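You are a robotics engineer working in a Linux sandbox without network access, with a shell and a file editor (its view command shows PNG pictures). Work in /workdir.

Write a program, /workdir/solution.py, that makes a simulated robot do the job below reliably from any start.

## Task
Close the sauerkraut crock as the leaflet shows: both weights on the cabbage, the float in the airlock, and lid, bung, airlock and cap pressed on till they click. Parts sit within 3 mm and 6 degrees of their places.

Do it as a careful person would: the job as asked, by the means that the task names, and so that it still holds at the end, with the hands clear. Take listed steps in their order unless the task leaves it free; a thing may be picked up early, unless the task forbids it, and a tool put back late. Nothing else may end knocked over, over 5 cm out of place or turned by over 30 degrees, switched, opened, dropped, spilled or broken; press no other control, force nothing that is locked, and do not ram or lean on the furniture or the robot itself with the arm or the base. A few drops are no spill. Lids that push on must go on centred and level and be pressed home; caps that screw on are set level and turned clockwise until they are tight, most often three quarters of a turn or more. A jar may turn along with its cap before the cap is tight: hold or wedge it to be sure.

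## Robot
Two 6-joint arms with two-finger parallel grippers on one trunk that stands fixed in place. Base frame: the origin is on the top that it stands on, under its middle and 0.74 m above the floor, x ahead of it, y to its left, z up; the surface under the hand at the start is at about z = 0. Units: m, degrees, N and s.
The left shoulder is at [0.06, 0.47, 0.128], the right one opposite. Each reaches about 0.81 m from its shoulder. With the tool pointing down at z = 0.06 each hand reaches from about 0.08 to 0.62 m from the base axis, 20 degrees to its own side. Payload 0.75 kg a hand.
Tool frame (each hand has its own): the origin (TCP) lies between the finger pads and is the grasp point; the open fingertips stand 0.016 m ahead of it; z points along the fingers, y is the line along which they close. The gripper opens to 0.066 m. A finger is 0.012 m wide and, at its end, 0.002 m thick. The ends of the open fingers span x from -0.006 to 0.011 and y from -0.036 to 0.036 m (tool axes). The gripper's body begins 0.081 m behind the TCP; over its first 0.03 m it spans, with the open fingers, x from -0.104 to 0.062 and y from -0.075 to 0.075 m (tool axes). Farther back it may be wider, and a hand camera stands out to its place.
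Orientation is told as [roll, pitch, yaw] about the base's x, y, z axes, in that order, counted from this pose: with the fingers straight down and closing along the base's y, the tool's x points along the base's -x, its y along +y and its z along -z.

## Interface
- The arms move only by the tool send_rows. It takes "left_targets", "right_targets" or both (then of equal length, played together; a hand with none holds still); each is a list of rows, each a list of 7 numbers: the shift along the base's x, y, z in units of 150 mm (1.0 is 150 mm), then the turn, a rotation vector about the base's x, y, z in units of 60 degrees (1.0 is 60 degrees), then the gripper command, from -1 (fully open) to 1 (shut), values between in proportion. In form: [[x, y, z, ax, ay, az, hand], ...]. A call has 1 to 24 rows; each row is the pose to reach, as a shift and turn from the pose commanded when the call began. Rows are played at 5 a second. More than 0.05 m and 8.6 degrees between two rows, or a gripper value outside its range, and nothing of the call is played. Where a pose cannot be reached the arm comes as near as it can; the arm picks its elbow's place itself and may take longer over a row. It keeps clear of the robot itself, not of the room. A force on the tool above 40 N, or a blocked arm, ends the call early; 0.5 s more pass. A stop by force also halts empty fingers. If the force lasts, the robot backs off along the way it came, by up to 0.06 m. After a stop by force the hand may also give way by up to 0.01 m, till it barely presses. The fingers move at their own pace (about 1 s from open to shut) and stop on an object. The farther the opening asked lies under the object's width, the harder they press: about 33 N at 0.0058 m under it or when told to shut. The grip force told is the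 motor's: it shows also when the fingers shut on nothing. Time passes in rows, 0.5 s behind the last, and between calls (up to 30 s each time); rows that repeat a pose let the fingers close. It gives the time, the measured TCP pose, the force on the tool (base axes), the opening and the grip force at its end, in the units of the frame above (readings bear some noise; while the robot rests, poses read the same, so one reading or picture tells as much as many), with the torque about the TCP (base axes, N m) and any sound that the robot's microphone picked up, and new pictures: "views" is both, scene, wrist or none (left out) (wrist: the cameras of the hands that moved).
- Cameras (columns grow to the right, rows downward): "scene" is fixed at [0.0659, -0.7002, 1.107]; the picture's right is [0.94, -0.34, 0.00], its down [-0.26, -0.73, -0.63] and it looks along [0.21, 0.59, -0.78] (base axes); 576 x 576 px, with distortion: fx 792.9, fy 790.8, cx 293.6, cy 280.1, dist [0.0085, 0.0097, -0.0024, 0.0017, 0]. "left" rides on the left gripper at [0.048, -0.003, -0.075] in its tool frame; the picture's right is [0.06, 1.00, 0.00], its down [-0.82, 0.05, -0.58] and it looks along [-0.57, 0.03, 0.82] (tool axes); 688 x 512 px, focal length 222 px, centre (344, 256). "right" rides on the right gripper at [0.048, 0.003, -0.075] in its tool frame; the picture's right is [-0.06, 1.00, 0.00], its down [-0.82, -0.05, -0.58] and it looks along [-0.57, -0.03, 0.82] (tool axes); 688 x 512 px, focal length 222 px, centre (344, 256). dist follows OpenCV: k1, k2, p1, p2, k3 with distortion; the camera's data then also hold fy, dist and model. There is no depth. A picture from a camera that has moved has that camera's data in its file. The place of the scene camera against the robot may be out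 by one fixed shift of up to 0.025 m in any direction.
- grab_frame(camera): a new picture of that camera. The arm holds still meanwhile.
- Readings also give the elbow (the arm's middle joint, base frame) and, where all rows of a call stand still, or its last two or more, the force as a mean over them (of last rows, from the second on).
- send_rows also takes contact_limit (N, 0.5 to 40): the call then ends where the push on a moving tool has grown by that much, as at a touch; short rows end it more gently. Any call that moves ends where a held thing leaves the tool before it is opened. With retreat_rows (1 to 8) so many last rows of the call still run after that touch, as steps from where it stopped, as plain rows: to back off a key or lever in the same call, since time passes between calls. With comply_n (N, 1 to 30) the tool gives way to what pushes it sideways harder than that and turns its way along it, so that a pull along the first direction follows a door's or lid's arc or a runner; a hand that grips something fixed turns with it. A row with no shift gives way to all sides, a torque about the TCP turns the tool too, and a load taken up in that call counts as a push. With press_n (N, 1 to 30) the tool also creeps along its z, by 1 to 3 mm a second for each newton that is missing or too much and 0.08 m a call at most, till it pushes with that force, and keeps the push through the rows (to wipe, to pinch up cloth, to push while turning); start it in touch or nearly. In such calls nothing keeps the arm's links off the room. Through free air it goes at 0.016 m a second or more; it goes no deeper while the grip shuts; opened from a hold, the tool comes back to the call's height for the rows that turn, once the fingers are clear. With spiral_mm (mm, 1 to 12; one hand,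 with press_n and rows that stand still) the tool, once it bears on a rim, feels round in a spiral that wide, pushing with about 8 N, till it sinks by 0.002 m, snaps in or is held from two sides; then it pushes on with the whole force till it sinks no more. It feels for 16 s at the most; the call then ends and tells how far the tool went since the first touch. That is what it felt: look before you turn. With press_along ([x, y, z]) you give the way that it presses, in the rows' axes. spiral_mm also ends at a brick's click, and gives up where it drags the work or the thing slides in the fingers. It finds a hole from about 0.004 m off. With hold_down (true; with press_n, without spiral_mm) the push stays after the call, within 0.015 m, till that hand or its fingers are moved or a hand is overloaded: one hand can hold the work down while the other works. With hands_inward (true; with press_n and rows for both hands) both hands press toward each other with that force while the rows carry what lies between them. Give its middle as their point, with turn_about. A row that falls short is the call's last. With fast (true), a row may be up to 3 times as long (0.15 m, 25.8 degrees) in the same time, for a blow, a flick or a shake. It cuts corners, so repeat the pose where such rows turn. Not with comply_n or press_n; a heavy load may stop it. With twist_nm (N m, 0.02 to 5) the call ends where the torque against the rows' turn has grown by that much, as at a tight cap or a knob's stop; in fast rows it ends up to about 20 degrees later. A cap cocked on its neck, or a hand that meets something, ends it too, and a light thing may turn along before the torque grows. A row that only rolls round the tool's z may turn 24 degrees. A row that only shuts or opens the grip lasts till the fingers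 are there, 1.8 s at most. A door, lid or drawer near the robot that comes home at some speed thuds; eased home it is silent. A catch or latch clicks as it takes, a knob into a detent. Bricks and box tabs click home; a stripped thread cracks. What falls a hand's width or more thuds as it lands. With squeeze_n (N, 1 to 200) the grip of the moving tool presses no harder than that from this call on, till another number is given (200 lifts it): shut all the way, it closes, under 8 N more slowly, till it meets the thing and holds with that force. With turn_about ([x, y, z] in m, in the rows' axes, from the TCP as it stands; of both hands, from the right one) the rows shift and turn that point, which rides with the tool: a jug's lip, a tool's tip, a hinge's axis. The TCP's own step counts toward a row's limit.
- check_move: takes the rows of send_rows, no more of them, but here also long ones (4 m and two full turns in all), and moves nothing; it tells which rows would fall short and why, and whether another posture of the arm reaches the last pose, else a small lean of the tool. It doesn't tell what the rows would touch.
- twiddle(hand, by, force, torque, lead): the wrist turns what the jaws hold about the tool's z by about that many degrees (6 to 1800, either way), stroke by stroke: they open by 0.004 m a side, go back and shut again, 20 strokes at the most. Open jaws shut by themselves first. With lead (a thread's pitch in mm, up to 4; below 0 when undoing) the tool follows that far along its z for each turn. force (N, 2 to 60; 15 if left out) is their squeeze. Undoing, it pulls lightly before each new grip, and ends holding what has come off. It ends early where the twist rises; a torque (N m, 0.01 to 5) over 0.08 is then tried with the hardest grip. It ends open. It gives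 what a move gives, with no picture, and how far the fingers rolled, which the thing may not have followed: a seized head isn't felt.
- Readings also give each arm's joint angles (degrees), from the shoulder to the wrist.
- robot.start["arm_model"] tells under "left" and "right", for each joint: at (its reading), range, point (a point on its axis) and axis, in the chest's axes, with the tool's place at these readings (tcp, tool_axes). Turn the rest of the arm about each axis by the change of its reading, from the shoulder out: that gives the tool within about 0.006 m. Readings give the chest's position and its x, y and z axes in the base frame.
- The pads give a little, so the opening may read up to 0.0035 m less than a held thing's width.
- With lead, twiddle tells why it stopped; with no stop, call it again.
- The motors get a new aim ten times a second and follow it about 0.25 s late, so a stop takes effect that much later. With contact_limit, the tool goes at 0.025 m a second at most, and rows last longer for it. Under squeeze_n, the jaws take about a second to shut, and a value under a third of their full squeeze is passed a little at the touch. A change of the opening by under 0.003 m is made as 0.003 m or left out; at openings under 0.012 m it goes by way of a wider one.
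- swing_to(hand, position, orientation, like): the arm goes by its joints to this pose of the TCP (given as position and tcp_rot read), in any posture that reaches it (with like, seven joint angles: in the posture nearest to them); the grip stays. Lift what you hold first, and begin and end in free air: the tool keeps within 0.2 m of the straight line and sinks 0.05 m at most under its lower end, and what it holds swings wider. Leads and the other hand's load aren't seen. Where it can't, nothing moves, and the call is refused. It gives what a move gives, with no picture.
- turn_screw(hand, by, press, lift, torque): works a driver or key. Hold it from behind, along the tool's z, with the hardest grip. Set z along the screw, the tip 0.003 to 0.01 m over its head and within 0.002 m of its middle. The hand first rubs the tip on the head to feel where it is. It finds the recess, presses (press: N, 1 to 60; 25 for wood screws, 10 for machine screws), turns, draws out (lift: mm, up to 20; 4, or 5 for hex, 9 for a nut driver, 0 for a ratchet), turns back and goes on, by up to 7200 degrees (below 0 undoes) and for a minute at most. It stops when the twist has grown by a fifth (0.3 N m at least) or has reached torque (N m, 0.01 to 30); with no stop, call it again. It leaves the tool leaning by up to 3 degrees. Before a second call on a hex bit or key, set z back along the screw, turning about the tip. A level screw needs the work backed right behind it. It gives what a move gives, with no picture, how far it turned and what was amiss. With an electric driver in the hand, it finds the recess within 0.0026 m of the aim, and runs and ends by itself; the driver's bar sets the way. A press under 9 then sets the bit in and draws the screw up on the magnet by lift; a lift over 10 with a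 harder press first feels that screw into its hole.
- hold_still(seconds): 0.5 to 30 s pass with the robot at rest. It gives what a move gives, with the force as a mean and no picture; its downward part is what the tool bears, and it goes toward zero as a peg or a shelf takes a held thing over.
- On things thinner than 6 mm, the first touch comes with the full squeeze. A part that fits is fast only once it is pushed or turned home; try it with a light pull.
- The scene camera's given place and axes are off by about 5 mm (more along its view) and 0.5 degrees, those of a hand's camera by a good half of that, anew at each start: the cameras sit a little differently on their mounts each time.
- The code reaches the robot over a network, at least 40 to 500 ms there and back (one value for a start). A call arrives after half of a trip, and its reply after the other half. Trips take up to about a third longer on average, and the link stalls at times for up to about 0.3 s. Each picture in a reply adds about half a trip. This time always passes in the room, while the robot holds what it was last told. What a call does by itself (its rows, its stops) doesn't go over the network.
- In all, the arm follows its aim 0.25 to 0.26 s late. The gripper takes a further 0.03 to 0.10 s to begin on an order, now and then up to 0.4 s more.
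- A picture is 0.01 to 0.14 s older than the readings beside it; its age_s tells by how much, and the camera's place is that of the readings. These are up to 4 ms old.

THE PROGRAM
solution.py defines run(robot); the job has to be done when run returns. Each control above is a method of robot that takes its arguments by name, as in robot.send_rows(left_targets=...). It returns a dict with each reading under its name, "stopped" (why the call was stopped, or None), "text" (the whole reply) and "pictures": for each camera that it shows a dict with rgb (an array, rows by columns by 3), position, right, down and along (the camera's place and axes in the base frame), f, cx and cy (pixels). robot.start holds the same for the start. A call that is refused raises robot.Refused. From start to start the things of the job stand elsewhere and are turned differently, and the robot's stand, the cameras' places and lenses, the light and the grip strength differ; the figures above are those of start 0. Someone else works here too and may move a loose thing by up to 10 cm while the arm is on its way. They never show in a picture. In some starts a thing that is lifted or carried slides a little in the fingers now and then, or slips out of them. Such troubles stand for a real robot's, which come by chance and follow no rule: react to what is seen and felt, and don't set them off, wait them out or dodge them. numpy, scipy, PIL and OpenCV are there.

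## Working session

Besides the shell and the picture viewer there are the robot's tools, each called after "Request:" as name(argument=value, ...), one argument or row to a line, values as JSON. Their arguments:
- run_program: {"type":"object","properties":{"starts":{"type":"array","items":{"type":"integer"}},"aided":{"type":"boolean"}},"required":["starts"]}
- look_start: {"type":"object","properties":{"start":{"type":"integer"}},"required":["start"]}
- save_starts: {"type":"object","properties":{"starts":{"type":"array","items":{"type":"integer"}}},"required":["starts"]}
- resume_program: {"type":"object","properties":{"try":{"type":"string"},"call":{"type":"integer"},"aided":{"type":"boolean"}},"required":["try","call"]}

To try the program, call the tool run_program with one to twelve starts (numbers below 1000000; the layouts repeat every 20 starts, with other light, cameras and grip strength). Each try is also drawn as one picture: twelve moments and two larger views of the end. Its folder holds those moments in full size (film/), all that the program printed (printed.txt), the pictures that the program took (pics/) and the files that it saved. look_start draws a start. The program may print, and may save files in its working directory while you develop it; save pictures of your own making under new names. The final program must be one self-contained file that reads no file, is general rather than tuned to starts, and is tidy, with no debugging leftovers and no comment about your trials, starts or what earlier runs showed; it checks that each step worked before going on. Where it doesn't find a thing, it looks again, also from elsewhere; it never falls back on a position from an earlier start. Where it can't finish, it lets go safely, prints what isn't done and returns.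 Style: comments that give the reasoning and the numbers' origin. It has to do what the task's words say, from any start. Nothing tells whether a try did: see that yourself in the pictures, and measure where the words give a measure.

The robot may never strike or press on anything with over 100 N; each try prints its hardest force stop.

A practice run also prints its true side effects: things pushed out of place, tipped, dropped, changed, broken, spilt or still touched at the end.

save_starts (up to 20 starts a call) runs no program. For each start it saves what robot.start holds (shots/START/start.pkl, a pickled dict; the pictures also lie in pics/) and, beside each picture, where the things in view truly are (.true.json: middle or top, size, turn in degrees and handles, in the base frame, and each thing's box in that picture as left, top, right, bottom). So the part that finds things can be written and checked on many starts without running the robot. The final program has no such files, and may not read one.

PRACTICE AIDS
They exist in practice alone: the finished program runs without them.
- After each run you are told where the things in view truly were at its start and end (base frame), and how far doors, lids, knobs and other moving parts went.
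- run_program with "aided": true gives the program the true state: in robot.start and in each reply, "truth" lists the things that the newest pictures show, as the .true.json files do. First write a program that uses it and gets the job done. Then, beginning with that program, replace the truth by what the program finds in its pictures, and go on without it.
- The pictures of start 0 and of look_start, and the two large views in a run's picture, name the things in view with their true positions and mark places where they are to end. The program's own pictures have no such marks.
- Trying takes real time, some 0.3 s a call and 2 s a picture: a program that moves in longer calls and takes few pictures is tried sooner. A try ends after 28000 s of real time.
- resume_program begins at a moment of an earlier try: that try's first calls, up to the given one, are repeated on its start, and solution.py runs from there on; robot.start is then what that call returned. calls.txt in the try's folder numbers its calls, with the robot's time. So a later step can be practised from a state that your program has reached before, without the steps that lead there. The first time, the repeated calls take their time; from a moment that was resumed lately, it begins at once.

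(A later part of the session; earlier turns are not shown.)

```bash
cd /workdir/dev; sed -n 268,302p src/70_job.py; cat src/20_shapes.py; cat w_log.py
```

```text
    def best_goal(self, arm, goals, drop=6 * MM):
        """Of these poses for the load, and their turns about its axis, the one that the arm reaches best.

        A part that is held lower down than planned has to be let go higher up, by this drop at the most."""
        goals = (np.asarray(goals)[:, None] @ spins_of(arm.load.shape)).reshape(-1, 4, 4)
        for lift in np.arange(0, drop + MM, 2 * MM):
            costs = self.planner.effort(arm, raised(goals, lift) @ inv(arm.in_hand), arm.gap + RELEASE)
            if np.isfinite(costs.min()):
                return raised(goals[costs.argmin()], lift)
        return None

    def let_go(self, arm, pose, spread, slack=RELEASE):
        """Leave the load at about this pose: open the fingers by the slack, rise clear, and open them wide."""
        arm.load.restart(pose, spread)
        self.world.add(arm.load)
        arm.load = None
        arm.set_gap(arm.width + slack)
        if arm.gap < arm.width + slack - 2 * MM:
            # They have opened against something, and would pull it up with them.
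            arm.set_gap(arm.gap - CRACK)
        arm.rise(0.045)
        arm.set_gap(OPEN_GAP)

    def set_aside(self, arm, places):
        part, shape, goal = arm.load, arm.load.shape, self.best_goal(arm, places)
        if goal is None:
            raise Setback(f"there is no place to lay the {shape.name} down")
        self.go_to(arm, raised(goal, 0.03) @ inv(arm.in_hand))
        self.look(arm)
        if arm.lower(goal @ inv(arm.in_hand), carry(arm.in_hand, shape.middle), within=4 * MM, step=9 * MM) > 5 * MM:
            raise Setback(f"the {shape.name} met something on its way down to the table")
        self.let_go(arm, levelled(shape, arm.tool @ arm.in_hand, RESTS[shape]), NUDGED)
        self.look(arm, part)

    # -- the leaflet's steps --------------------------------------------------


# ---------------------------------------------------------------------------
# The parts.  All sizes are in mm, measured by fitting these models to
# hand-camera pictures.  A part's frame has z up as it sits on the crock, with
# the origin under its axis.
# ---------------------------------------------------------------------------
def arc(radius, height, start=0.0, end=2 * np.pi):
    """Points along a level circle, and the step from each to the next."""
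    count = int((end - start) / (2 * np.pi) * (24 + 900 * radius))
    step = (end - start) / count
    angle = start + (np.arange(count) + 0.5) * step
    points = np.c_[radius * np.cos(angle), radius * np.sin(angle), np.full(count, height)]
    return points, np.cross(Z, points) * step


def segment(start, end):
    """Points about 3 mm apart along a line, and the step from each to the next."""
    start, end = np.asarray(start, float), np.asarray(end, float)
    count = 2 + int(norm(end - start) / (3 * MM))
    step = (end - start) / count
    return start + (np.arange(count)[:, None] + 0.5) * step, np.tile(step, (count, 1))


def joined(curves):
    return tuple(np.vstack(each) for each in zip(*curves))


def box_distance(*beyond):
    """Signed distance to a box, from how far a point lies beyond it along each axis."""
    outside = np.sqrt(sum(np.maximum(each, 0) ** 2 for each in beyond))
    return outside + np.minimum(np.maximum.reduce(beyond), 0)


class Turned:
    """A round part, made of tubes (inner radius, outer radius, bottom, top).

    rings are its circular edges (radius, height), barrels the walls whose
    outline shows (radius, bottom, top)."""
    round = True

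    def __init__(self, name, colour, tubes, rings, barrels):
        self.name, self.colour = name, colour
        self.tubes = np.array(tubes, float) * MM
        self.rings = [arc(radius * MM, height * MM) for radius, height in rings]
        self.barrels = np.array(barrels, float) * MM
        self.pieces = [np.vstack([arc(outer, low)[0], arc(outer, high)[0]]) for _, outer, low, high in self.tubes]
        self.radius, self.height = self.tubes[:, 1].max(), self.tubes[:, 3].max()
        self.middle = Z * self.height / 2

    def edges(self, eye):
        curves = list(self.rings)
        for radius, low, high in self.barrels:
            spread = np.arccos(min(1.0, radius / max(norm(eye[:2]), MM)))
            for angle in np.arctan2(eye[1], eye[0]) + np.array([-spread, spread]):
                foot = radius * np.array([np.cos(angle), np.sin(angle), 0])
                curves.append(segment(foot + Z * low, foot + Z * high))
        return joined(curves)

    def distance(self, points):
        r, z = np.hypot(points[..., 0], points[..., 1]), points[..., 2]
        return np.minimum.reduce([
            box_distance(np.maximum(r - outer, inner - r) if inner else r - outer, np.maximum(z - high, low - z))
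            for inner, outer, low, high in self.tubes])

    def topped(self, other, height):
        """This shape with another one fast on its axis, at this height."""
        both = copy.copy(self)
        both.tubes = np.vstack([self.tubes, other.tubes + [0, 0, height, height]])
        both.barrels = np.vstack([self.barrels, other.barrels + [0, height, height]])
        both.rings = self.rings + [(points + Z * height, steps) for points, steps in other.rings]
        both.pieces = self.pieces + [piece + Z * height for piece in other.pieces]
        both.height = height + other.height
        both.middle = Z * both.height / 2
        return both


class HalfDisc:
    """A weight: half a disc on the +y side of its frame, with a bar along x to hold it by."""
    name, colour, round = "weight", "clay", False
    radius, flat, thickness, taper, height = 61.8 * MM, 1.5 * MM, 15 * MM, 1.2 * MM, 31 * MM
    bar_length, bar_width, bar_y = 46 * MM, 12 * MM, 26.3 * MM
    middle = np.array([0, bar_y, thickness / 2])

    def __init__(self):
        curves = []
        for inset, height in ((self.taper, 0), (0, self.thickness)):
            radius, flat = self.radius - inset, self.flat + inset
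            cut = np.arcsin(flat / radius)
            curves += [arc(radius, height, cut, np.pi - cut), segment([-radius, flat, height], [radius, flat, height])]
        self.points, self.steps = joined(curves)
        bar = itertools.product(np.array([-0.5, 0.5]) * self.bar_length,
                                np.array([-0.5, 0.5]) * self.bar_width + self.bar_y, (self.thickness, self.height))
        self.pieces = [self.points, np.array(list(bar))]

    def edges(self, eye):
        """The disc's outline only: soft shadows blur the bar's edges and those between two faces."""
        outwards = np.cross(self.steps, Z) / norm(self.steps, axis=1, keepdims=True) - Z * self.taper / self.thickness
        wall_shows = ((eye - self.points) * outwards).sum(1) > 0
        face_shows = (eye[2] > self.points[:, 2]) == (self.points[:, 2] > 0)
        return self.points[wall_shows != face_shows], self.steps[wall_shows != face_shows]

    def distance(self, points):
        x, y, z = np.moveaxis(points, -1, 0)
        inset = self.taper * np.clip(1 - z / self.thickness, 0, 1)
        disc = box_distance(np.hypot(x, y) - self.radius + inset, self.flat + inset - y,
                            np.maximum(z - self.thickness, -z))
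        bar = box_distance(abs(x) - self.bar_length / 2, abs(y - self.bar_y) - self.bar_width / 2,
                           np.maximum(z - self.height, -z))
        return np.minimum(disc, bar)


class Fingers:
    """The straight edges of the open fingers, in the tool frame."""
    round = False
    LINES = [(-0.0027, 0.0003, 0.012), (-0.02, 0.0051, -0.035),
             (0.0098, 0.0022, 0.012), (0.0153, 0.0143, -0.015),
             (-0.001, 0.0, FINGER_TIP), (0.0085, 0.0, FINGER_TIP)]

    def __init__(self, gap):
        self.curves = joined([segment(*ends) for finger in on_fingers(self.LINES, gap)
                              for ends in finger.reshape(-1, 2, 3)])

    def edges(self, eye):
        return self.curves


RIM, CABBAGE = 135 * MM, 98 * MM
CROCK = Turned("crock", "green", tubes=[(64, 78, 124.6, 135), (64, 74, 8, 130), (0, 74, 8, 98), (0, 71, 0, 20)],
               rings=[(78, 135.1), (63.9, 135.1), (78, 124.6), (64, 98), (74.1, 112.8), (74.1, 108.2), (74.1, 8)],
               barrels=[(74.1, 25, 100)])
WEIGHT = HalfDisc()
LID = Turned("lid", "wood", tubes=[(14, 78, 8, 20), (14, 23, 10, 36), (14, 63, 0, 18)],
             rings=[(78, 20.1), (78, 8), (23, 36), (14, 36.1), (23, 20.1)], barrels=[(23, 22, 35)])
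BUNG = Turned("bung", "black", tubes=[(6, 18, 14, 26), (6, 12.5, 0, 24)],
              rings=[(17.5, 25.8), (17.9, 14.2), (6, 26), (12.2, 0.3)], barrels=[(17.9, 15, 25)])
CUP = Turned("airlock", "pale", tubes=[(15.7, 18.5, 22, 77), (0, 18.5, 22, 25), (0, 4.7, 0, 24)],
             rings=[(18.3, 77), (18.3, 22), (3.2, 0.2)], barrels=[(18.3, 24, 75), (4.7, 5, 20)])
BARREL = Z * CUP.tubes[0, 2:].mean()  # the middle of the airlock's wide part
FLOAT = Turned("float", "amber", tubes=[(0, 11.3, 0, 35.8)],
               rings=[(10.6, 35.8), (11.2, 0.3)], barrels=[(11.3, 2, 34)])
CAP = Turned("cap", "red", tubes=[(0, 21.8, 0, 15.8)],
             rings=[(21.6, 15.1), (21.6, 0.4)], barrels=[(21.6, 2, 14)])


def resting(shape, tipped):
    """The part on the table, its middle over the origin, tipped about y by this angle."""
    pose = turn(1, tipped) @ shift(-shape.middle)
    return raised(pose, -carry(pose, np.vstack(shape.pieces))[:, 2].min())


# How each part can lie.  The first way is the usual one; the others follow a fall.
# On its side the bung may rest on its flange alone, or tip onto the end of its cone.
UPRIGHT, LYING, UPSIDE_DOWN = 0.0, np.pi / 2, np.pi
RESTS = {shape: [resting(shape, angle) for angle in angles] for shape, angles in {
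    CROCK: [UPRIGHT], WEIGHT: [UPRIGHT], LID: [UPRIGHT], BUNG: [UPRIGHT, UPSIDE_DOWN, LYING, 68 * DEG],
    CUP: [LYING, UPSIDE_DOWN], FLOAT: [UPRIGHT, UPSIDE_DOWN, LYING], CAP: [UPRIGHT, UPSIDE_DOWN, LYING]}.items()}
# These have the same outline either way up; only trying them on tells which end is open.
ALIKE_AT_BOTH_ENDS = (FLOAT, CAP)


def lies(pose):
    return abs(pose[2, 2]) < 0.7


def upturned(pose):
    return pose[2, 2] < -0.7


def end_for_end(pose, pivot):
    """The pose turned over about a point of the part."""
    return pose @ shift(pivot) @ turn(0, np.pi) @ shift(-pivot)


def yaw_of(pose):
    """The way that a lying part's axis points, or else its x axis."""
    return np.arctan2(*pose[1::-1, 2 if lies(pose) else 0])


def levelled(shape, pose, rests):
    """The nearest of these ways of resting, slid and turned on its floor to where the pose is."""
    middle = carry(pose, shape.middle)
    rest = min(rests, key=lambda rest: abs(lean_of(rest) - lean_of(pose))
               + 10 * abs(carry(rest, shape.middle)[2] - middle[2]))
    return (shift(middle * [1, 1, 0]) @ turn(2, yaw_of(pose) - yaw_of(rest))
            @ shift(carry(rest, shape.middle) * [-1, -1, 0]) @ rest)

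import pickle, time, traceback, builtins, sys
_LOG=open('detail.txt','w')
def print(*a):
    builtins.print(*a,file=_LOG,flush=True)
    s=' '.join(map(str,a))
    if not s.startswith((' ','[','==','survey')): builtins.print(s[:110] if 'Traceback' not in s else s)
np.set_printoptions(precision=1,suppress=True,linewidth=200)
NM={CROCK:'sauerkraut crock',WEIGHT:'crock weight',LID:'crock lid',BUNG:'rubber bung',CUP:'airlock cup',FLOAT:'airlock float',CAP:'airlock cap'}
def centre(shape,pose): return carry(pose,[0,.0315,.0153]) if shape is WEIGHT else carry(pose,shape.middle)
class Rec:
    def __init__(s,robot):
        s.r=robot;s.start=robot.start;s.Refused=robot.Refused;s.log=[];s.truth=[];s.last=robot.start;s.rec('start',{},robot.start)
    def rec(s,name,kw,rep):
        d={k:v for k,v in rep.items() if k!='pictures'}
        d['pictures']={c:dict(p) for c,p in rep.get('pictures',{}).items()}
        for c,p in d['pictures'].items(): p['rgb']=cv2.imencode('.png',np.ascontiguousarray(p['rgb'][...,::-1]),[cv2.IMWRITE_PNG_COMPRESSION,1])[1]
        s.log.append((name,kw,d))
        if 'time_s' in rep: s.last=rep
        if rep.get('truth') and d['pictures']:
            names={t['name'] for t in rep['truth']};s.truth=rep['truth']+[t for t in s.truth if t['name'] not in names]
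        ex=[l for l in rep['text'].split('\n') if name!='grab_frame' and name!='start' and not l.startswith(('left_','right_','time_s','chest','left joints','right joints','truth','stops so far','head pan','stopped in'))]
        if ex or rep.get('stopped'): print(f'  [{len(s.log)-1}] {name}:',rep.get('stopped'),ex)
    def __getattr__(s,name):
        def f(**kw):
            rep=getattr(s.r,name)(**kw);s.rec(name,kw,rep);return rep
        return f
    def err(s,shape,pose):
        if shape.name=='crock': shape=CROCK
        c=centre(shape,pose);T=[t for t in s.truth if t['name']==NM[shape]]
        if not T: return ''
        t=min(T,key=lambda t:norm(c-t['centre']));return f"err{(c-t['centre'])*1e3} tilt {lean_of(pose)/DEG:.1f}/{t['tilt']}"
    def save(s): pickle.dump(s.log,open('log.pkl','wb'))
def fmt(tw): return f'{tw[:3]*1e3}mm {tw[3:]/DEG}deg'
_look=Job.look
def look(self,arm,*wanted):
    before=arm.in_hand;R=self.robot
    try: return _look(self,arm,*wanted)
    finally:
        s=f'[{len(R.log)-1}] t{R.last["time_s"]:.0f} look {arm.side[0]} gap {arm.gap*1e3:.1f}'
        for p in wanted: s+=f' | {p.shape.name} {R.err(p.shape,p.pose)} sup {LAST.get(p) and round(LAST[p].support,2)}'
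        if arm.load: s+=f' | held {arm.load.shape.name} {R.err(arm.load.shape,arm.tool@arm.in_hand)} sup {self._sup:.2f} slid {fmt(to_twist(inv(before)@arm.in_hand))}'
        print(s)
Job.look=look
LAST={}
_take=Job.take
def take(self,plan):
    print('== take',plan.part.shape.name,plan.arm.side,'ENDS'*(plan.hold is BY_ENDS),round(plan.cost,1),'lean',round(lean_of(plan.part.pose@plan.grasp@TOOL_DOWN)/DEG),'at',np.round(plan.part.middle*1e3),'to',np.round(plan.goal[:3,3]*1e3));_take(self,plan)
Job.take=take
_sits=Job.sits
def sits(self,part,step,w):
    r=_sits(self,part,step,w)
    if part.pose[2,3]>.05: print('   sits',part.shape.name,r,fmt(between(self.on_axis(step.seat),part.pose)))
    return r
Job.sits=sits
_refit=Job.refit_load
def refit(self,arm,view):
    self._sup=0;_refit(self,arm,view);p=view.tool@arm.in_hand;r=fit(view,arm.load.shape,p,belief(p,p,.1*MM,.1*DEG),[]);self._sup=r.support if r else 0
Job.refit_load=refit
_glide=Arm.glide
def glide(self,tool,*a,**k):
    _glide(self,tool,*a,**k)
    if norm(between(tool,self.tool)[:3])>.008: print(f'   glide miss {fmt(between(tool,self.tool))} F{self.force}')
Arm.glide=glide
_lower=Arm.lower
def lower(self,tool,spot,*a,**k):
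    n=len(self.robot.log);tr=[];_s=self.send
    def send(*aa,**kk):
        r=_s(*aa,**kk);tr.append(between(tool@shift(spot),self.tool@shift(spot))[:3]*1e3);return r
    self.send=send;m0=between(tool@shift(spot),self.tool@shift(spot))
    try: r=_lower(self,tool,spot,*a,**k)
    finally: del self.send
    print(f'   lower {r*1e3:.1f} from {m0[:3]*1e3} via',*tr,f'ang {between(tool,self.tool)[3:]/DEG} F{self.force}');return r
Arm.lower=lower
_press=Arm.press
def press(self,spot,*a,**k):
    t0=self.tool@shift(spot);_s=self.send
    def send(*aa,**kk):
        r=_s(*aa,**kk);print(f'     press {fmt(between(t0,self.tool@shift(spot)))} F{self.force} gap {self.gap*1e3:.1f}');return r
    self.send=send
    try: return _press(self,spot,*a,**k)
    finally: del self.send
Arm.press=press
def report(job):
    for p in job.world.parts: print('  ',p.shape.name,np.round(p.middle*1e3),len(p.sightings),job.robot.err(p.shape,p.pose))
    e=job.world.errors;sd=np.sqrt(np.diag(job.world.covariance))
    for s in SIDES:
        i=UNKNOWNS[s];print('  ',s,'dq',np.round(e[i][:6]/DEG,2).tolist(),'sd',np.round(sd[i][:6]/DEG,2).tolist(),'mount',fmt(e[i][6:12]),'base',e[i][12:]*1e3,round(job.world.seat_support[s],2))
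STATES={}
_update=World.update
def update(self,view,parts):
    r=_update(self,view,parts);LAST.update(r)
    if hasattr(view,'call'): STATES[view.call]=dict(side=view.side,pose=view.pose,tool=view.tool,gap=view.gap,masked=np.packbits(view.masked),things=[(p.shape.name+(str(round(p.shape.height*1e3)) if p.shape.name=='crock' else ''),p.pose,r.get(p) and (r[p].support,r[p].seen)) for p in self.parts],carried=[(s.name,p) for s,p in view.carried])
    return r
World.update=update
_view_of=Job.view_of
def view_of(self,arm,picture):
    v=_view_of(self,arm,picture);v.call=(len(self.robot.log)-1,arm.side);return v
Job.view_of=view_of
_save=Rec.save
def save(s): _save(s);pickle.dump(STATES,open('states.pkl','wb'))
Rec.save=save

_survey=Job.survey
def survey(self):
    t=time.process_time();_survey(self);print('survey cpu',round(time.process_time()-t),self.robot.last['time_s']);report(self)
Job.survey=survey
_relocate=Job.relocate
def relocate(self,part,pose):
    print('   relocate',part.shape.name,fmt(between(part.pose,pose)));_relocate(self,part,pose)
Job.relocate=relocate
_search=Job.search
def search(self,*a,**k):
    n=len(self.robot.log);p=_search(self,*a,**k);print(f'   found [{n}..{len(self.robot.log)-1}]',p.shape.name,'level' if p.level else 'askew',np.round(p.middle*1e3),self.robot.err(p.shape,p.pose));return p
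Job.search=search
_push=Job.push_home
def push_home(self,part,step):
    print('== push',part.shape.name);builtins.print('push',part.shape.name);_push(self,part,step)
Job.push_home=push_home
_aside=Job.set_aside
def set_aside(self,arm,places):
    print('== aside',arm.load.shape.name);builtins.print('aside',arm.load.shape.name);_aside(self,arm,places)
Job.set_aside=set_aside
_insert=Job.insert
def insert(self,arm,step,goal):
    t=goal@inv(arm.in_hand);print('== insert',step.shape.name,'at',round(goal[2,3]*1e3,1),'q',np.round(self.world.joints(arm.side,t)[0]/DEG),'lean',round(lean_of(t@TOOL_DOWN)/DEG));_insert(self,arm,step,goal)
Job.insert=insert
SNAPS=open('snaps.pkl','wb')
def snapshot(job):
    import io
    names={id(v):k for k,v in globals().items() if isinstance(v,(Turned,HalfDisc)) or k in('FOUND','NUDGED','ASKEW')};names[id(job.robot)]='robot'
    class P(pickle.Pickler):
        def persistent_id(s,o): return names.get(id(o))
    b=io.BytesIO()
    P(b).dump(dict(world=vars(job.world)|dict(parts=[vars(p) for p in job.world.parts],past=[],cell_shades={},room=job.world.room.astype(np.float32)),arms=[{k:(vars(v) if k=='load' and v else v) for k,v in vars(a).items() if k not in('world',)} for a in job.arms],
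        crock=job.world.parts.index(job.crock) if job.crock in job.world.parts else None,fitted=[job.world.parts.index(p) if p in job.world.parts else None for p in job.fitted],shunned=job.planner.shunned))
    return b.getvalue()
_attempt=Job.attempt
def attempt(self,step,tries):
    sh=self.crock.shape;self.crock.shape=CROCK
    try: pickle.dump((len(self.robot.log)-1,snapshot(self)),SNAPS);SNAPS.flush()
    except Exception as e: print('   snapshot',repr(e))
    self.crock.shape=sh;return _attempt(self,step,tries)
Job.attempt=attempt
_run=run
def run(robot):
    R=Rec(robot)
    try:
        _run(R);print('END MB',__import__('resource').getrusage(0).ru_maxrss//1024,'cpu',round(time.process_time()),'t',R.last['time_s'],'calls',len(R.log))
    except Exception: print(traceback.format_exc())
    finally: R.save()
```

View /workdir/tmp/m.png

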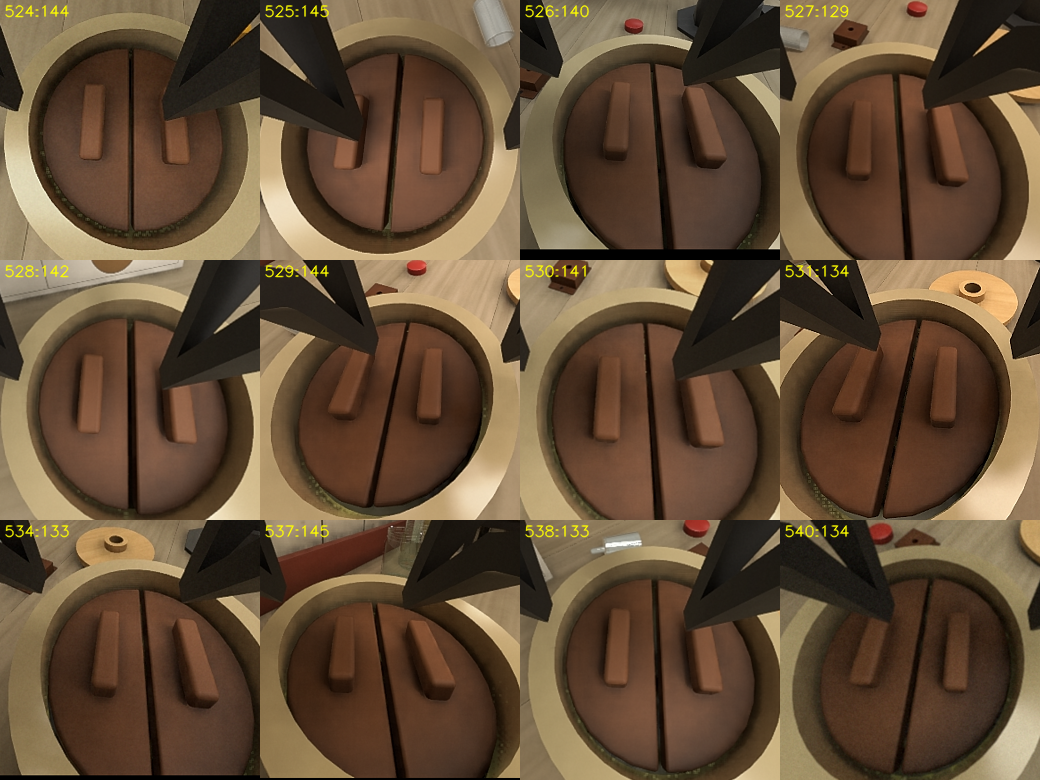

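```bash
cd /workdir/dev; python y14.py 024 025 026 028 029 030 031 032 033 034 036 051 052 053 2>&1 | tail -25
```

```text
133 133
vision   across/along mean [-0.32, -0.01] sd [0.77, 0.75] r pct [0.9 1.7 2.4 3.1]
motion   across/along mean [-0.04, -0.03] sd [0.45, 0.41] r pct [0.5 0.9 1.  1.6]
pred     across/along mean [-0.36, -0.04] sd [0.9, 0.86] r pct [1.  2.  2.5 3.3]
after    across/along mean [-0.34, -0.15] sd [0.87, 0.86] r pct [1.  2.  2.2 3.2]
fall     across/along mean [0.02, -0.11] sd [0.69, 0.98] r pct [0.9 1.6 2.2 5.8]
cap      across/along mean [-0.02, -0.03] sd [0.32, 0.37] r pct [0.  1.  1.4 1.4]
est      across/along mean [0.09, -0.08] sd [0.57, 0.75] r pct [0.7 1.6 1.9 2.3]
025_start303 pred [-0.4  1.1] tilt 1 after [-1.  1.] end [-1.  2.] est [-1.2  1.3] lean 16
026_start348 pred [-0.3 -1. ] tilt 1 after [-2. -1.] end [-2. -1.] est [-1.9 -0.9] lean 16
029_start398 pred [ 0.7 -0.7] tilt 0 after [ 1. -1.] end [ 2. -1.] est [-0.4  0.4] lean 23
029_start393 pred [ 1.4 -2.1] tilt 1 after [ 2. -1.] end [ 2. -1.] est [0.5 0.2] lean 30
034_start454 pred [-1.1 -0.6] tilt 1 after [-1.  0.] end [-2.  1.] est [-1.7  0.4] lean 68
036_start468 pred [-0.4 -0.7] tilt 0 after [ 0. -1.] end [ 1. -2.] est [ 0.4 -1.3] lean 8
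032_start410 pred [-1.4 -1.5] tilt 1 after [-2. -1.] end [-2. -1.] est [-1.2 -0.7] lean 16
052_start481 pred [-1.5 -0.8] tilt 0 after [-2. -1.] end [-2. -1.] est [-2.  -0.4] lean 31
025_start307 pred [-0.9  0.1] tilt 0 after [-1.  2.] end [-1.  2.] est [-1.3  2.2] lean 23
028_start373 pred [ 1.5 -2. ] tilt 8 after [-1.  2.] end [-1.  2.] est [-2.5  2.2] lean 33
```

```bash
cd /workdir/dev; cat src/30_vision.py
```

```text
# ---------------------------------------------------------------------------
# Seeing.  Colour proposes a part; its model's edges, fitted to the picture,
# tell whether it is one and where it is, to a fraction of a pixel.
# ---------------------------------------------------------------------------
# Colours as ranges of log(R/G), log(G/B) and log brightness, each less the
# table's, which takes out the camera's colour cast and exposure.
COLOURS = {"table": ((-0.045, 0.055), (-0.075, 0.08), (-0.75, 0.45)),
           "green": ((-0.25, -0.055), (0.0, 0.5), (-0.7, 1)),
           "wood": ((0.055, 0.17), (0.07, 0.45), (-0.6, 1)),
           "clay": ((0.17, 0.46), (-0.05, 0.42), (-1.6, 0.3)),
           "amber": ((0.05, 0.5), (0.5, 4), (-1.5, 1)),
           "red": ((0.42, 3), (-0.5, 0.45), (-2, 0.5)),
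           "black": ((-0.3, 0.1), (-0.5, 0.1), (-4, -0.62)),
           "pale": ((-0.4, -0.04), (-0.6, -0.07), (-0.45, 1.5))}
# The outline of a finger and its carriage, as (x, outwards from the pad, z).
FINGER_HULL = [(-0.002, 0, 0.0165), (0.0098, 0, 0.0165), (0.0155, 0.0145, -0.015), (-0.029, 0.007, -0.06),
               (0.031, 0.006, -0.057), (0.031, 0.027, -0.055), (-0.025, 0.007, -0.082), (-0.025, 0.03, -0.082),
               (0.02, 0.007, -0.074), (0.02, 0.03, -0.074)]

# pose is the best guess; unbiased is what the picture alone says, as sure as its
# information matrix; support is the share of the edge points in sight (seen) that fit.
Fit = namedtuple("Fit", "pose unbiased information support seen")


class View:
    """One picture of a hand camera.  pose is the camera's, by the latest calibration."""

    def __init__(self, side, picture, gap):
        self.side, self.gap = side, gap
        self.rgb = np.ascontiguousarray(picture["rgb"])
        self.focal = picture["f"]
        self.centre = np.array([picture["cx"], picture["cy"]]) - 0.5
        self.size = np.array(self.rgb.shape[1::-1])
        self.pose = axes_pose(np.array([picture[key] for key in ("right", "down", "along")]).T, picture["position"])
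        self.read_tool = self.pose @ inv(CAMERA_MOUNT[side])
        self.q = inverse(side, self.read_tool)[0]
        self.tool = self.read_tool
        self.tint = np.zeros(3, np.float32)
        self.masked = np.zeros(self.rgb.shape[:2], bool)
        self.carried = []  # (shape, pose) of what the hands hold

    def mask_robot(self, centres, radii):
        """Leave out this hand's fingers, and the balls that fill the other arm."""
        mask = self.silhouette(on_fingers(FINGER_HULL, self.gap), self.tool).astype(np.uint8)
        mask[-50:] = 1  # the rail that the fingers run on
        for pixel, depth, radius in zip(*self.project(centres), radii):
            if depth > 1.5 * radius and norm(pixel - self.centre) < 600:
                cv2.circle(mask, pixel.astype(int), int(1.3 * self.focal * radius / depth), 1, -1)
        self.masked = cv2.dilate(mask, np.ones((7, 7))) > 0

    def project(self, points, pose=np.eye(4)):
        """Pixels and depths of points given in the frame at this pose."""
        local = carry(inv(self.pose) @ pose, points)
        return local[..., :2] / np.maximum(local[..., 2:], 2 * MM) * self.focal + self.centre, local[..., 2]

    def rays(self, pixels):
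        flat = (np.asarray(pixels, float) - self.centre) / self.focal
        return np.concatenate([flat, np.ones(flat.shape[:-1] + (1,))], -1) @ self.pose[:3, :3].T

    def on_level(self, pixels, height):
        """Where the rays through these pixels meet a level plane (far off, if they don't)."""
        rays = self.rays(pixels)
        return self.pose[:3, 3] + rays * ((height - self.pose[2, 3]) / np.minimum(rays[..., 2:], -0.02))

    def sample(self, layer, pixels, outside):
        """Values of a picture-sized array at these pixels."""
        index = np.rint(pixels).astype(int)
        inside = ((index >= 3) & (index < self.size - 3)).all(-1)
        index = np.clip(index, 0, self.size - 1)
        values = layer[index[..., 1], index[..., 0]]
        values[~inside] = outside
        return values

    def shades(self):
        """The picture in the terms of COLOURS, and where its green is at the ceiling."""
        smooth = cv2.GaussianBlur(self.rgb.astype(np.float32), (0, 0), 1.0)
        red, green, blue = np.moveaxis(np.log(smooth + 4), -1, 0)
        return np.dstack([red - green, green - blue, (red + green + blue) / 3]), smooth[..., 1] > 247

    def coloured(self, colour):
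        low, high = np.array(COLOURS[colour]).T + self.tint
        shades, glare = self.shades()
        if colour in ("wood", "amber"):
            # Strong light cuts off their red wherever they outshine the table, and in glare their green too.
            low = low - 0.3 * np.dstack([glare | (shades[..., 2] > self.tint[2]), glare, 0 * glare])
        return ((shades >= low) & (shades <= high)).all(-1) & ~self.masked

    def silhouette(self, pieces, pose):
        mask = np.zeros(self.rgb.shape[:2], np.uint8)
        for piece in pieces:
            pixels, depth = self.project(piece, pose)
            if (depth > 0).sum() > 2:
                corners = np.rint(np.clip(pixels[depth > 0], -4000, 4000) * 8).astype(np.int32)
                cv2.fillConvexPoly(mask, cv2.convexHull(corners), 1, shift=3)
        return mask > 0

    def hidden(self, points, things):
        """Which of these points lie behind one of the things, given as (shape, pose)."""
        rays = self.pose[:3, 3] - points
        length = norm(rays, axis=1, keepdims=True)
        steps = np.r_[np.arange(0.7, 10, 1.0), np.arange(10, 330, 3.0)] * MM
        samples = points[:, None] + (rays / length)[:, None] * np.minimum(steps, length)[..., None]
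        hidden = np.zeros(len(points), bool)
        for shape, pose in things:
            local = carry(inv(pose), samples)
            near = (abs(local - shape.middle) < max(shape.radius, shape.height / 2) + 2 * MM).all(-1)
            hidden[np.nonzero(near)[0][shape.distance(local[near]) < -0.35 * MM]] = True
        return hidden

    def visible_edges(self, shape, pose, others):
        """Model points in sight, their pixels and their steps along the edge in pixels."""
        points, steps = shape.edges(carry(inv(pose), self.pose[:3, 3]))
        pixels, depth = self.project(points, pose)
        # The camera is between the fingers, so they never hide what is held between them.
        aside = abs(carry(inv(self.tool) @ pose, points)[:, 1] - FINGER_MIDDLE[1])
        held = (aside < self.gap / 2 + 2 * MM) & (depth < 0.14)
        framed = (depth > 0.02) & (abs(pixels - self.centre) < self.centre - 3).all(1)
        keep = framed & (held | ~self.sample(self.masked, pixels, True))
        if others is not None:
            keep[keep] = ~self.hidden(carry(pose, points[keep]), [(shape, pose), *others])
        along = self.project(points + steps * 0.01, pose)[0] - pixels
        return points[keep], pixels[keep], along[keep] * 100

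    def in_sight(self, shape, pose, others):
        """The length of a thing's edges that shows, in pixels."""
        return norm(self.visible_edges(shape, pose, others)[2], axis=1).sum()

    def profiles(self, pixels, tangents, reach):
        """Offsets across each edge, half a pixel apart, and the colour contrast at each."""
        normals = tangents[:, ::-1] * [-1, 1]
        offsets = np.arange(-reach - 3, reach + 3.1, 0.5)
        total = 0
        for along in (-1, 0, 1):
            at = (pixels + along * tangents)[:, None] + offsets[:, None] * normals[:, None]
            total = total + cv2.remap(self.rgb, at.astype(np.float32), None, cv2.INTER_LINEAR,
                                      borderMode=cv2.BORDER_REPLICATE).astype(np.float32)
        return offsets, norm(ndimage.gaussian_filter1d(total / 3, 1.2, axis=1, order=1), axis=2) * 2

    def nearest_edges(self, pixels, tangents, reach):
        """Offset to the best edge across each model point, and whether it stands out of the grain."""
        offsets, contrast = self.profiles(pixels, tangents, reach)
        middle = contrast[:, 1:-1]
        peak = (middle >= contrast[:, 2:]) & (middle > contrast[:, :-2]) & (abs(offsets[1:-1]) <= reach)
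        merit = np.minimum(middle, 25) * peak * np.exp(-0.5 * (offsets[1:-1] / (0.6 * reach)) ** 2)
        best, rows = merit.argmax(1) + 1, np.arange(len(pixels))
        before, top, after = (contrast[rows, best + k] for k in (-1, 0, 1))
        vertex = 0.25 * (before - after) / np.minimum(before - 2 * top + after, -1e-6)
        return offsets[best] + np.clip(vertex, -0.5, 0.5), (top > 5) & peak[rows, best - 1]

    def best_slide(self, pixels, tangents, reach):
        """The shift of the whole model that lays it on the most contrast, as offsets across its edges."""
        offsets, contrast = self.profiles(pixels, tangents, reach)
        contrast = ndimage.gaussian_filter1d(np.minimum(contrast, 15), 1.5, axis=1)
        grid = np.arange(-reach, reach + 0.1, 1.0)
        slides = np.stack(np.meshgrid(grid, grid), -1).reshape(-1, 2)
        slides = slides[norm(slides, axis=1) <= reach]
        across = slides @ (tangents[:, ::-1] * [-1, 1]).T
        merit = contrast[np.arange(len(pixels)), np.rint((across - offsets[0]) * 2).astype(int)].mean(1)
        return across[(merit * (1 - 0.15 * (norm(slides, axis=1) / reach) ** 2)).argmax()]


def belief(pose, frame, shifts, turns):
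    """Information matrix, in the part's frame, for these spreads along the axes of another frame."""
    local = inv(frame) @ pose
    change = np.kron(np.eye(2), local[:3, :3])
    change[:3, 3:] = np.cross(local[:3, 3], local[:3, :3].T).T
    return change.T @ np.diag(1 / np.r_[np.ones(3) * shifts, np.ones(3) * turns] ** 2) @ change


VAGUE = belief(np.eye(4), np.eye(4), 0.02, 10 * DEG)


def fit(view, shape, guess, prior, others=(), slide=0):
    """The pose near the guess at which the shape's edges lie on the picture's; None if out of sight.

    slide is how many pixels the guess may be off.  others are the things that may hide the shape."""
    pose = guess
    for reach in ([slide] if slide else []) + [5, 3.5, 2.5, 2]:
        points, pixels, steps = view.visible_edges(shape, pose, others)
        if len(points) < 12:
            return None
        spacing = norm(steps, axis=1) + 1e-9
        tangents = steps / spacing[:, None]
        if slide:
            offsets, found = view.best_slide(pixels, tangents, int(reach)), np.ones(len(points), bool)
            slide, reach = 0, 1000
        else:
            offsets, found = view.nearest_edges(pixels, tangents, reach)
        normals = tangents[:, ::-1] * [-1, 1]
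        targets = pixels + offsets[:, None] * normals
        # An edge is placed to about 0.4 px; points under 3 px apart share that error.
        share = np.minimum(spacing / 3, 1)
        for _ in range(3):
            pixels, depth = view.project(points, pose)
            misses = ((pixels - targets) * normals).sum(1)
            pull = np.c_[normals * view.focal, -(normals * (pixels - view.centre)).sum(1)] / depth[:, None]
            pull = pull @ view.pose[:3, :3].T @ pose[:3, :3]
            rows = np.c_[pull, np.cross(points, pull) * [1, 1, not shape.round]]
            weights = found * share / 0.4**2 / (1 + (misses / (reach / 4)) ** 2)
            information = rows.T @ (rows * weights[:, None])
            gradient = rows.T @ (weights * misses)
            unbiased = pose @ from_twist(-np.linalg.solve(information + VAGUE, gradient))
            pose = pose @ from_twist(-np.linalg.solve(information + prior,
                                                      gradient + prior @ to_twist(inv(guess) @ pose)))
    return Fit(pose, unbiased, information, np.average(found & (abs(misses) < 1), weights=share), share.sum())


def painted(view, shape, pose):
    """Where a part's own colour should show.  For the crock that is the cabbage seen through its mouth."""
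    if shape is CROCK:
        mouth, cabbage = (view.silhouette([arc(64 * MM, height)[0]], pose) for height in (RIM, CABBAGE))
        return mouth & cabbage & ~view.masked
    return view.silhouette(shape.pieces, pose) & ~view.masked


def centred(view, shape, pose, pixel, height):
    """The pose slid sideways until the middle of what shows of it, at about this height, is at the pixel."""
    moments = cv2.moments(painted(view, shape, pose).astype(np.uint8))
    if not moments["m00"]:
        return pose
    middle = np.array([moments["m10"], moments["m01"]]) / moments["m00"]
    return shift((view.on_level(pixel, height) - view.on_level(middle, height)) * [1, 1, 0]) @ pose


def stem_evidence(view, pose):
    """Pale points less other points where the airlock's stem would stick out, if it lay at this pose."""
    pixels = view.project(np.outer(np.arange(4, 19) * MM, Z), pose)[0]
    covered = cv2.dilate(view.silhouette(CUP.pieces[:1], pose).astype(np.uint8), np.ones((5, 5))) > 0
    free = ~view.sample(covered | view.masked, pixels, True)
    return (2 * view.sample(view.coloured(CUP.colour), pixels, False) - 1)[free].sum()


def overlap(first, second):
    return np.count_nonzero(first & second) / max(np.count_nonzero(first | second), 1)


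def on_table(points):
    """Within the arms' reach and ahead of the robot."""
    return (points[..., 0] > -0.02) & (points[..., 0] < 0.85) & (abs(points[..., 1]) < 0.66)


def detect(view, shape, rests, others, slack):
    """The parts of this shape that the picture shows, as (merit, Fit), the best first.

    slack is how far the camera may be from its calibrated pose, as (shift, turn)."""
    mask = view.coloured(shape.colour)
    if shape is CROCK:
        mask |= view.coloured(WEIGHT.colour)  # the weights may cover the cabbage
    mask = cv2.morphologyEx(mask.astype(np.uint8), cv2.MORPH_CLOSE, np.ones((3, 3)))
    _, labels, stats, centroids = cv2.connectedComponentsWithStats(mask)
    finds = []
    for label in np.flatnonzero(stats[1:, cv2.CC_STAT_AREA] > 50) + 1:
        blob = ndimage.binary_fill_holes(labels == label) if shape in (LID, CUP, BUNG) else labels == label
        tries = []
        for rest in rests:
            height = (RIM + CABBAGE) / 2 if shape is CROCK else carry(rest, shape.middle)[2]
            place = view.on_level(centroids[label], height) * [1, 1, 0]
            if not on_table(place) or norm(place - view.pose[:3, 3]) > 0.62:
                continue
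            if not 0.3 < blob.sum() / max(painted(view, shape, shift(place) @ rest).sum(), 1) < 2:
                continue
            yaws = [0] if shape.round and abs(rest[2, 2]) > 0.99 else np.arange(0, 360, 12) * DEG
            poses = [centred(view, shape, pose, centroids[label], height)
                     for pose in shift(place) @ turn(2, yaws) @ rest]
            merits = np.array([overlap(blob, painted(view, shape, pose)) for pose in poses])
            # The best turn and its opposite: an outline hardly tells them apart.
            tries += [poses[(merits.argmax() + k) % len(yaws)] for k in {0, len(yaws) // 2}
                      if merits.max() > 0.4]
        results = []
        for guess in tries:
            prior = belief(guess, shift(carry(guess, shape.middle)), (0.03, 0.03, slack[0]), (slack[1], slack[1], 0.3))
            result = fit(view, shape, guess, prior, others, slide=4 + 0.2 * np.sqrt(blob.sum()))
            if result and result.seen > 12:
                match = overlap(blob, painted(view, shape, result.pose))
                if match > 0.62 and result.support > 0.5:
                    results.append((match + result.support, result))
        if results:
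            finds.append(max(results, key=lambda each: each[0]))
    return sorted(finds, key=lambda each: -each[0])
```

```bash
cd /workdir/runs/055_start527; ls; ls pics | tail -24; grep -n "" calls.txt | tail -150 | cut -c1-150 | head -90; cat printed.txt
```

```text
calls.txt
film
film.png
pics
printed.txt
solution.py
294_left.json
294_left.png
296_left.json
296_left.png
299_left.json
299_left.png
305_left.json
305_left.png
319_left.json
319_left.png
324_right.json
324_right.png
326_right.json
326_right.png
335_right.json
335_right.png
337_right.json
337_right.png
340_right.json
340_right.png
348_right.json
348_right.png
372_right.json
372_right.png
182:182 312.1 s send_rows
183:183 313.3 s send_rows
184:184 314.5 s send_rows
185:185 315.6 s send_rows
186:186 317.2 s send_rows
187:187 318.4 s send_rows
188:188 319.6 s send_rows
189:189 320.8 s send_rows
190:190 322.0 s send_rows
191:191 323.1 s send_rows
192:192 324.9 s send_rows
193:193 327.4 s send_rows
194:194 329.7 s send_rows
195:195 331.3 s send_rows
196:196 331.4 s grab_frame
197:197 334.1 s send_rows
198:198 338.8 s send_rows
199:199 343.4 s send_rows
200:200 343.5 s grab_frame
201:201 345.1 s send_rows
202:202 345.1 s grab_frame
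203:203 346.5 s send_rows
204:204 347.7 s send_rows
205:205 348.9 s send_rows
206:206 350.1 s send_rows
207:207 351.2 s send_rows
208:208 352.4 s send_rows
209:209 355.0 s send_rows
210:210 355.1 s grab_frame
211:211 357.8 s send_rows
212:212 357.9 s grab_frame
213:213 363.4 s send_rows
214:214 368.7 s send_rows
215:215 372.3 s send_rows
216:216 372.4 s grab_frame
217:217 374.0 s send_rows
218:218 375.2 s send_rows
219:219 376.3 s send_rows
220:220 377.5 s send_rows
221:221 378.7 s send_rows
222:222 379.9 s send_rows
223:223 380.0 s grab_frame
224:224 381.6 s send_rows
225:225 382.7 s send_rows
226:226 383.9 s send_rows
227:227 385.1 s send_rows
228:228 386.3 s send_rows
229:229 387.5 s send_rows
230:230 388.7 s send_rows
231:231 389.9 s send_rows
232:232 391.1 s send_rows
233:233 392.6 s send_rows
234:234 393.8 s send_rows
235:235 395.0 s send_rows
236:236 396.2 s send_rows
237:237 397.4 s send_rows
238:238 398.6 s send_rows
239:239 400.3 s send_rows
240:240 402.3 s send_rows
241:241 404.7 s send_rows
242:242 406.3 s send_rows
243:243 406.4 s grab_frame
244:244 409.3 s send_rows
245:245 414.7 s send_rows
246:246 419.1 s send_rows
247:247 424.3 s send_rows
248:248 424.4 s grab_frame
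249:249 425.9 s send_rows
250:250 426.0 s grab_frame
251:251 427.3 s send_rows
252:252 428.5 s send_rows
253:253 429.7 s send_rows
254:254 430.9 s send_rows
255:255 434.4 s send_rows
256:256 434.5 s grab_frame
257:257 437.0 s send_rows
258:258 437.1 s grab_frame
259:259 442.6 s send_rows
260:260 444.8 s send_rows
261:261 444.8 s grab_frame
262:262 446.6 s send_rows
263:263 447.8 s send_rows
264:264 448.9 s send_rows
265:265 450.1 s send_rows
266:266 451.3 s send_rows
267:267 451.4 s grab_frame
268:268 453.2 s send_rows
269:269 454.4 s send_rows
270:270 455.6 s send_rows
271:271 456.7 s send_rows
The crock is closed.
```

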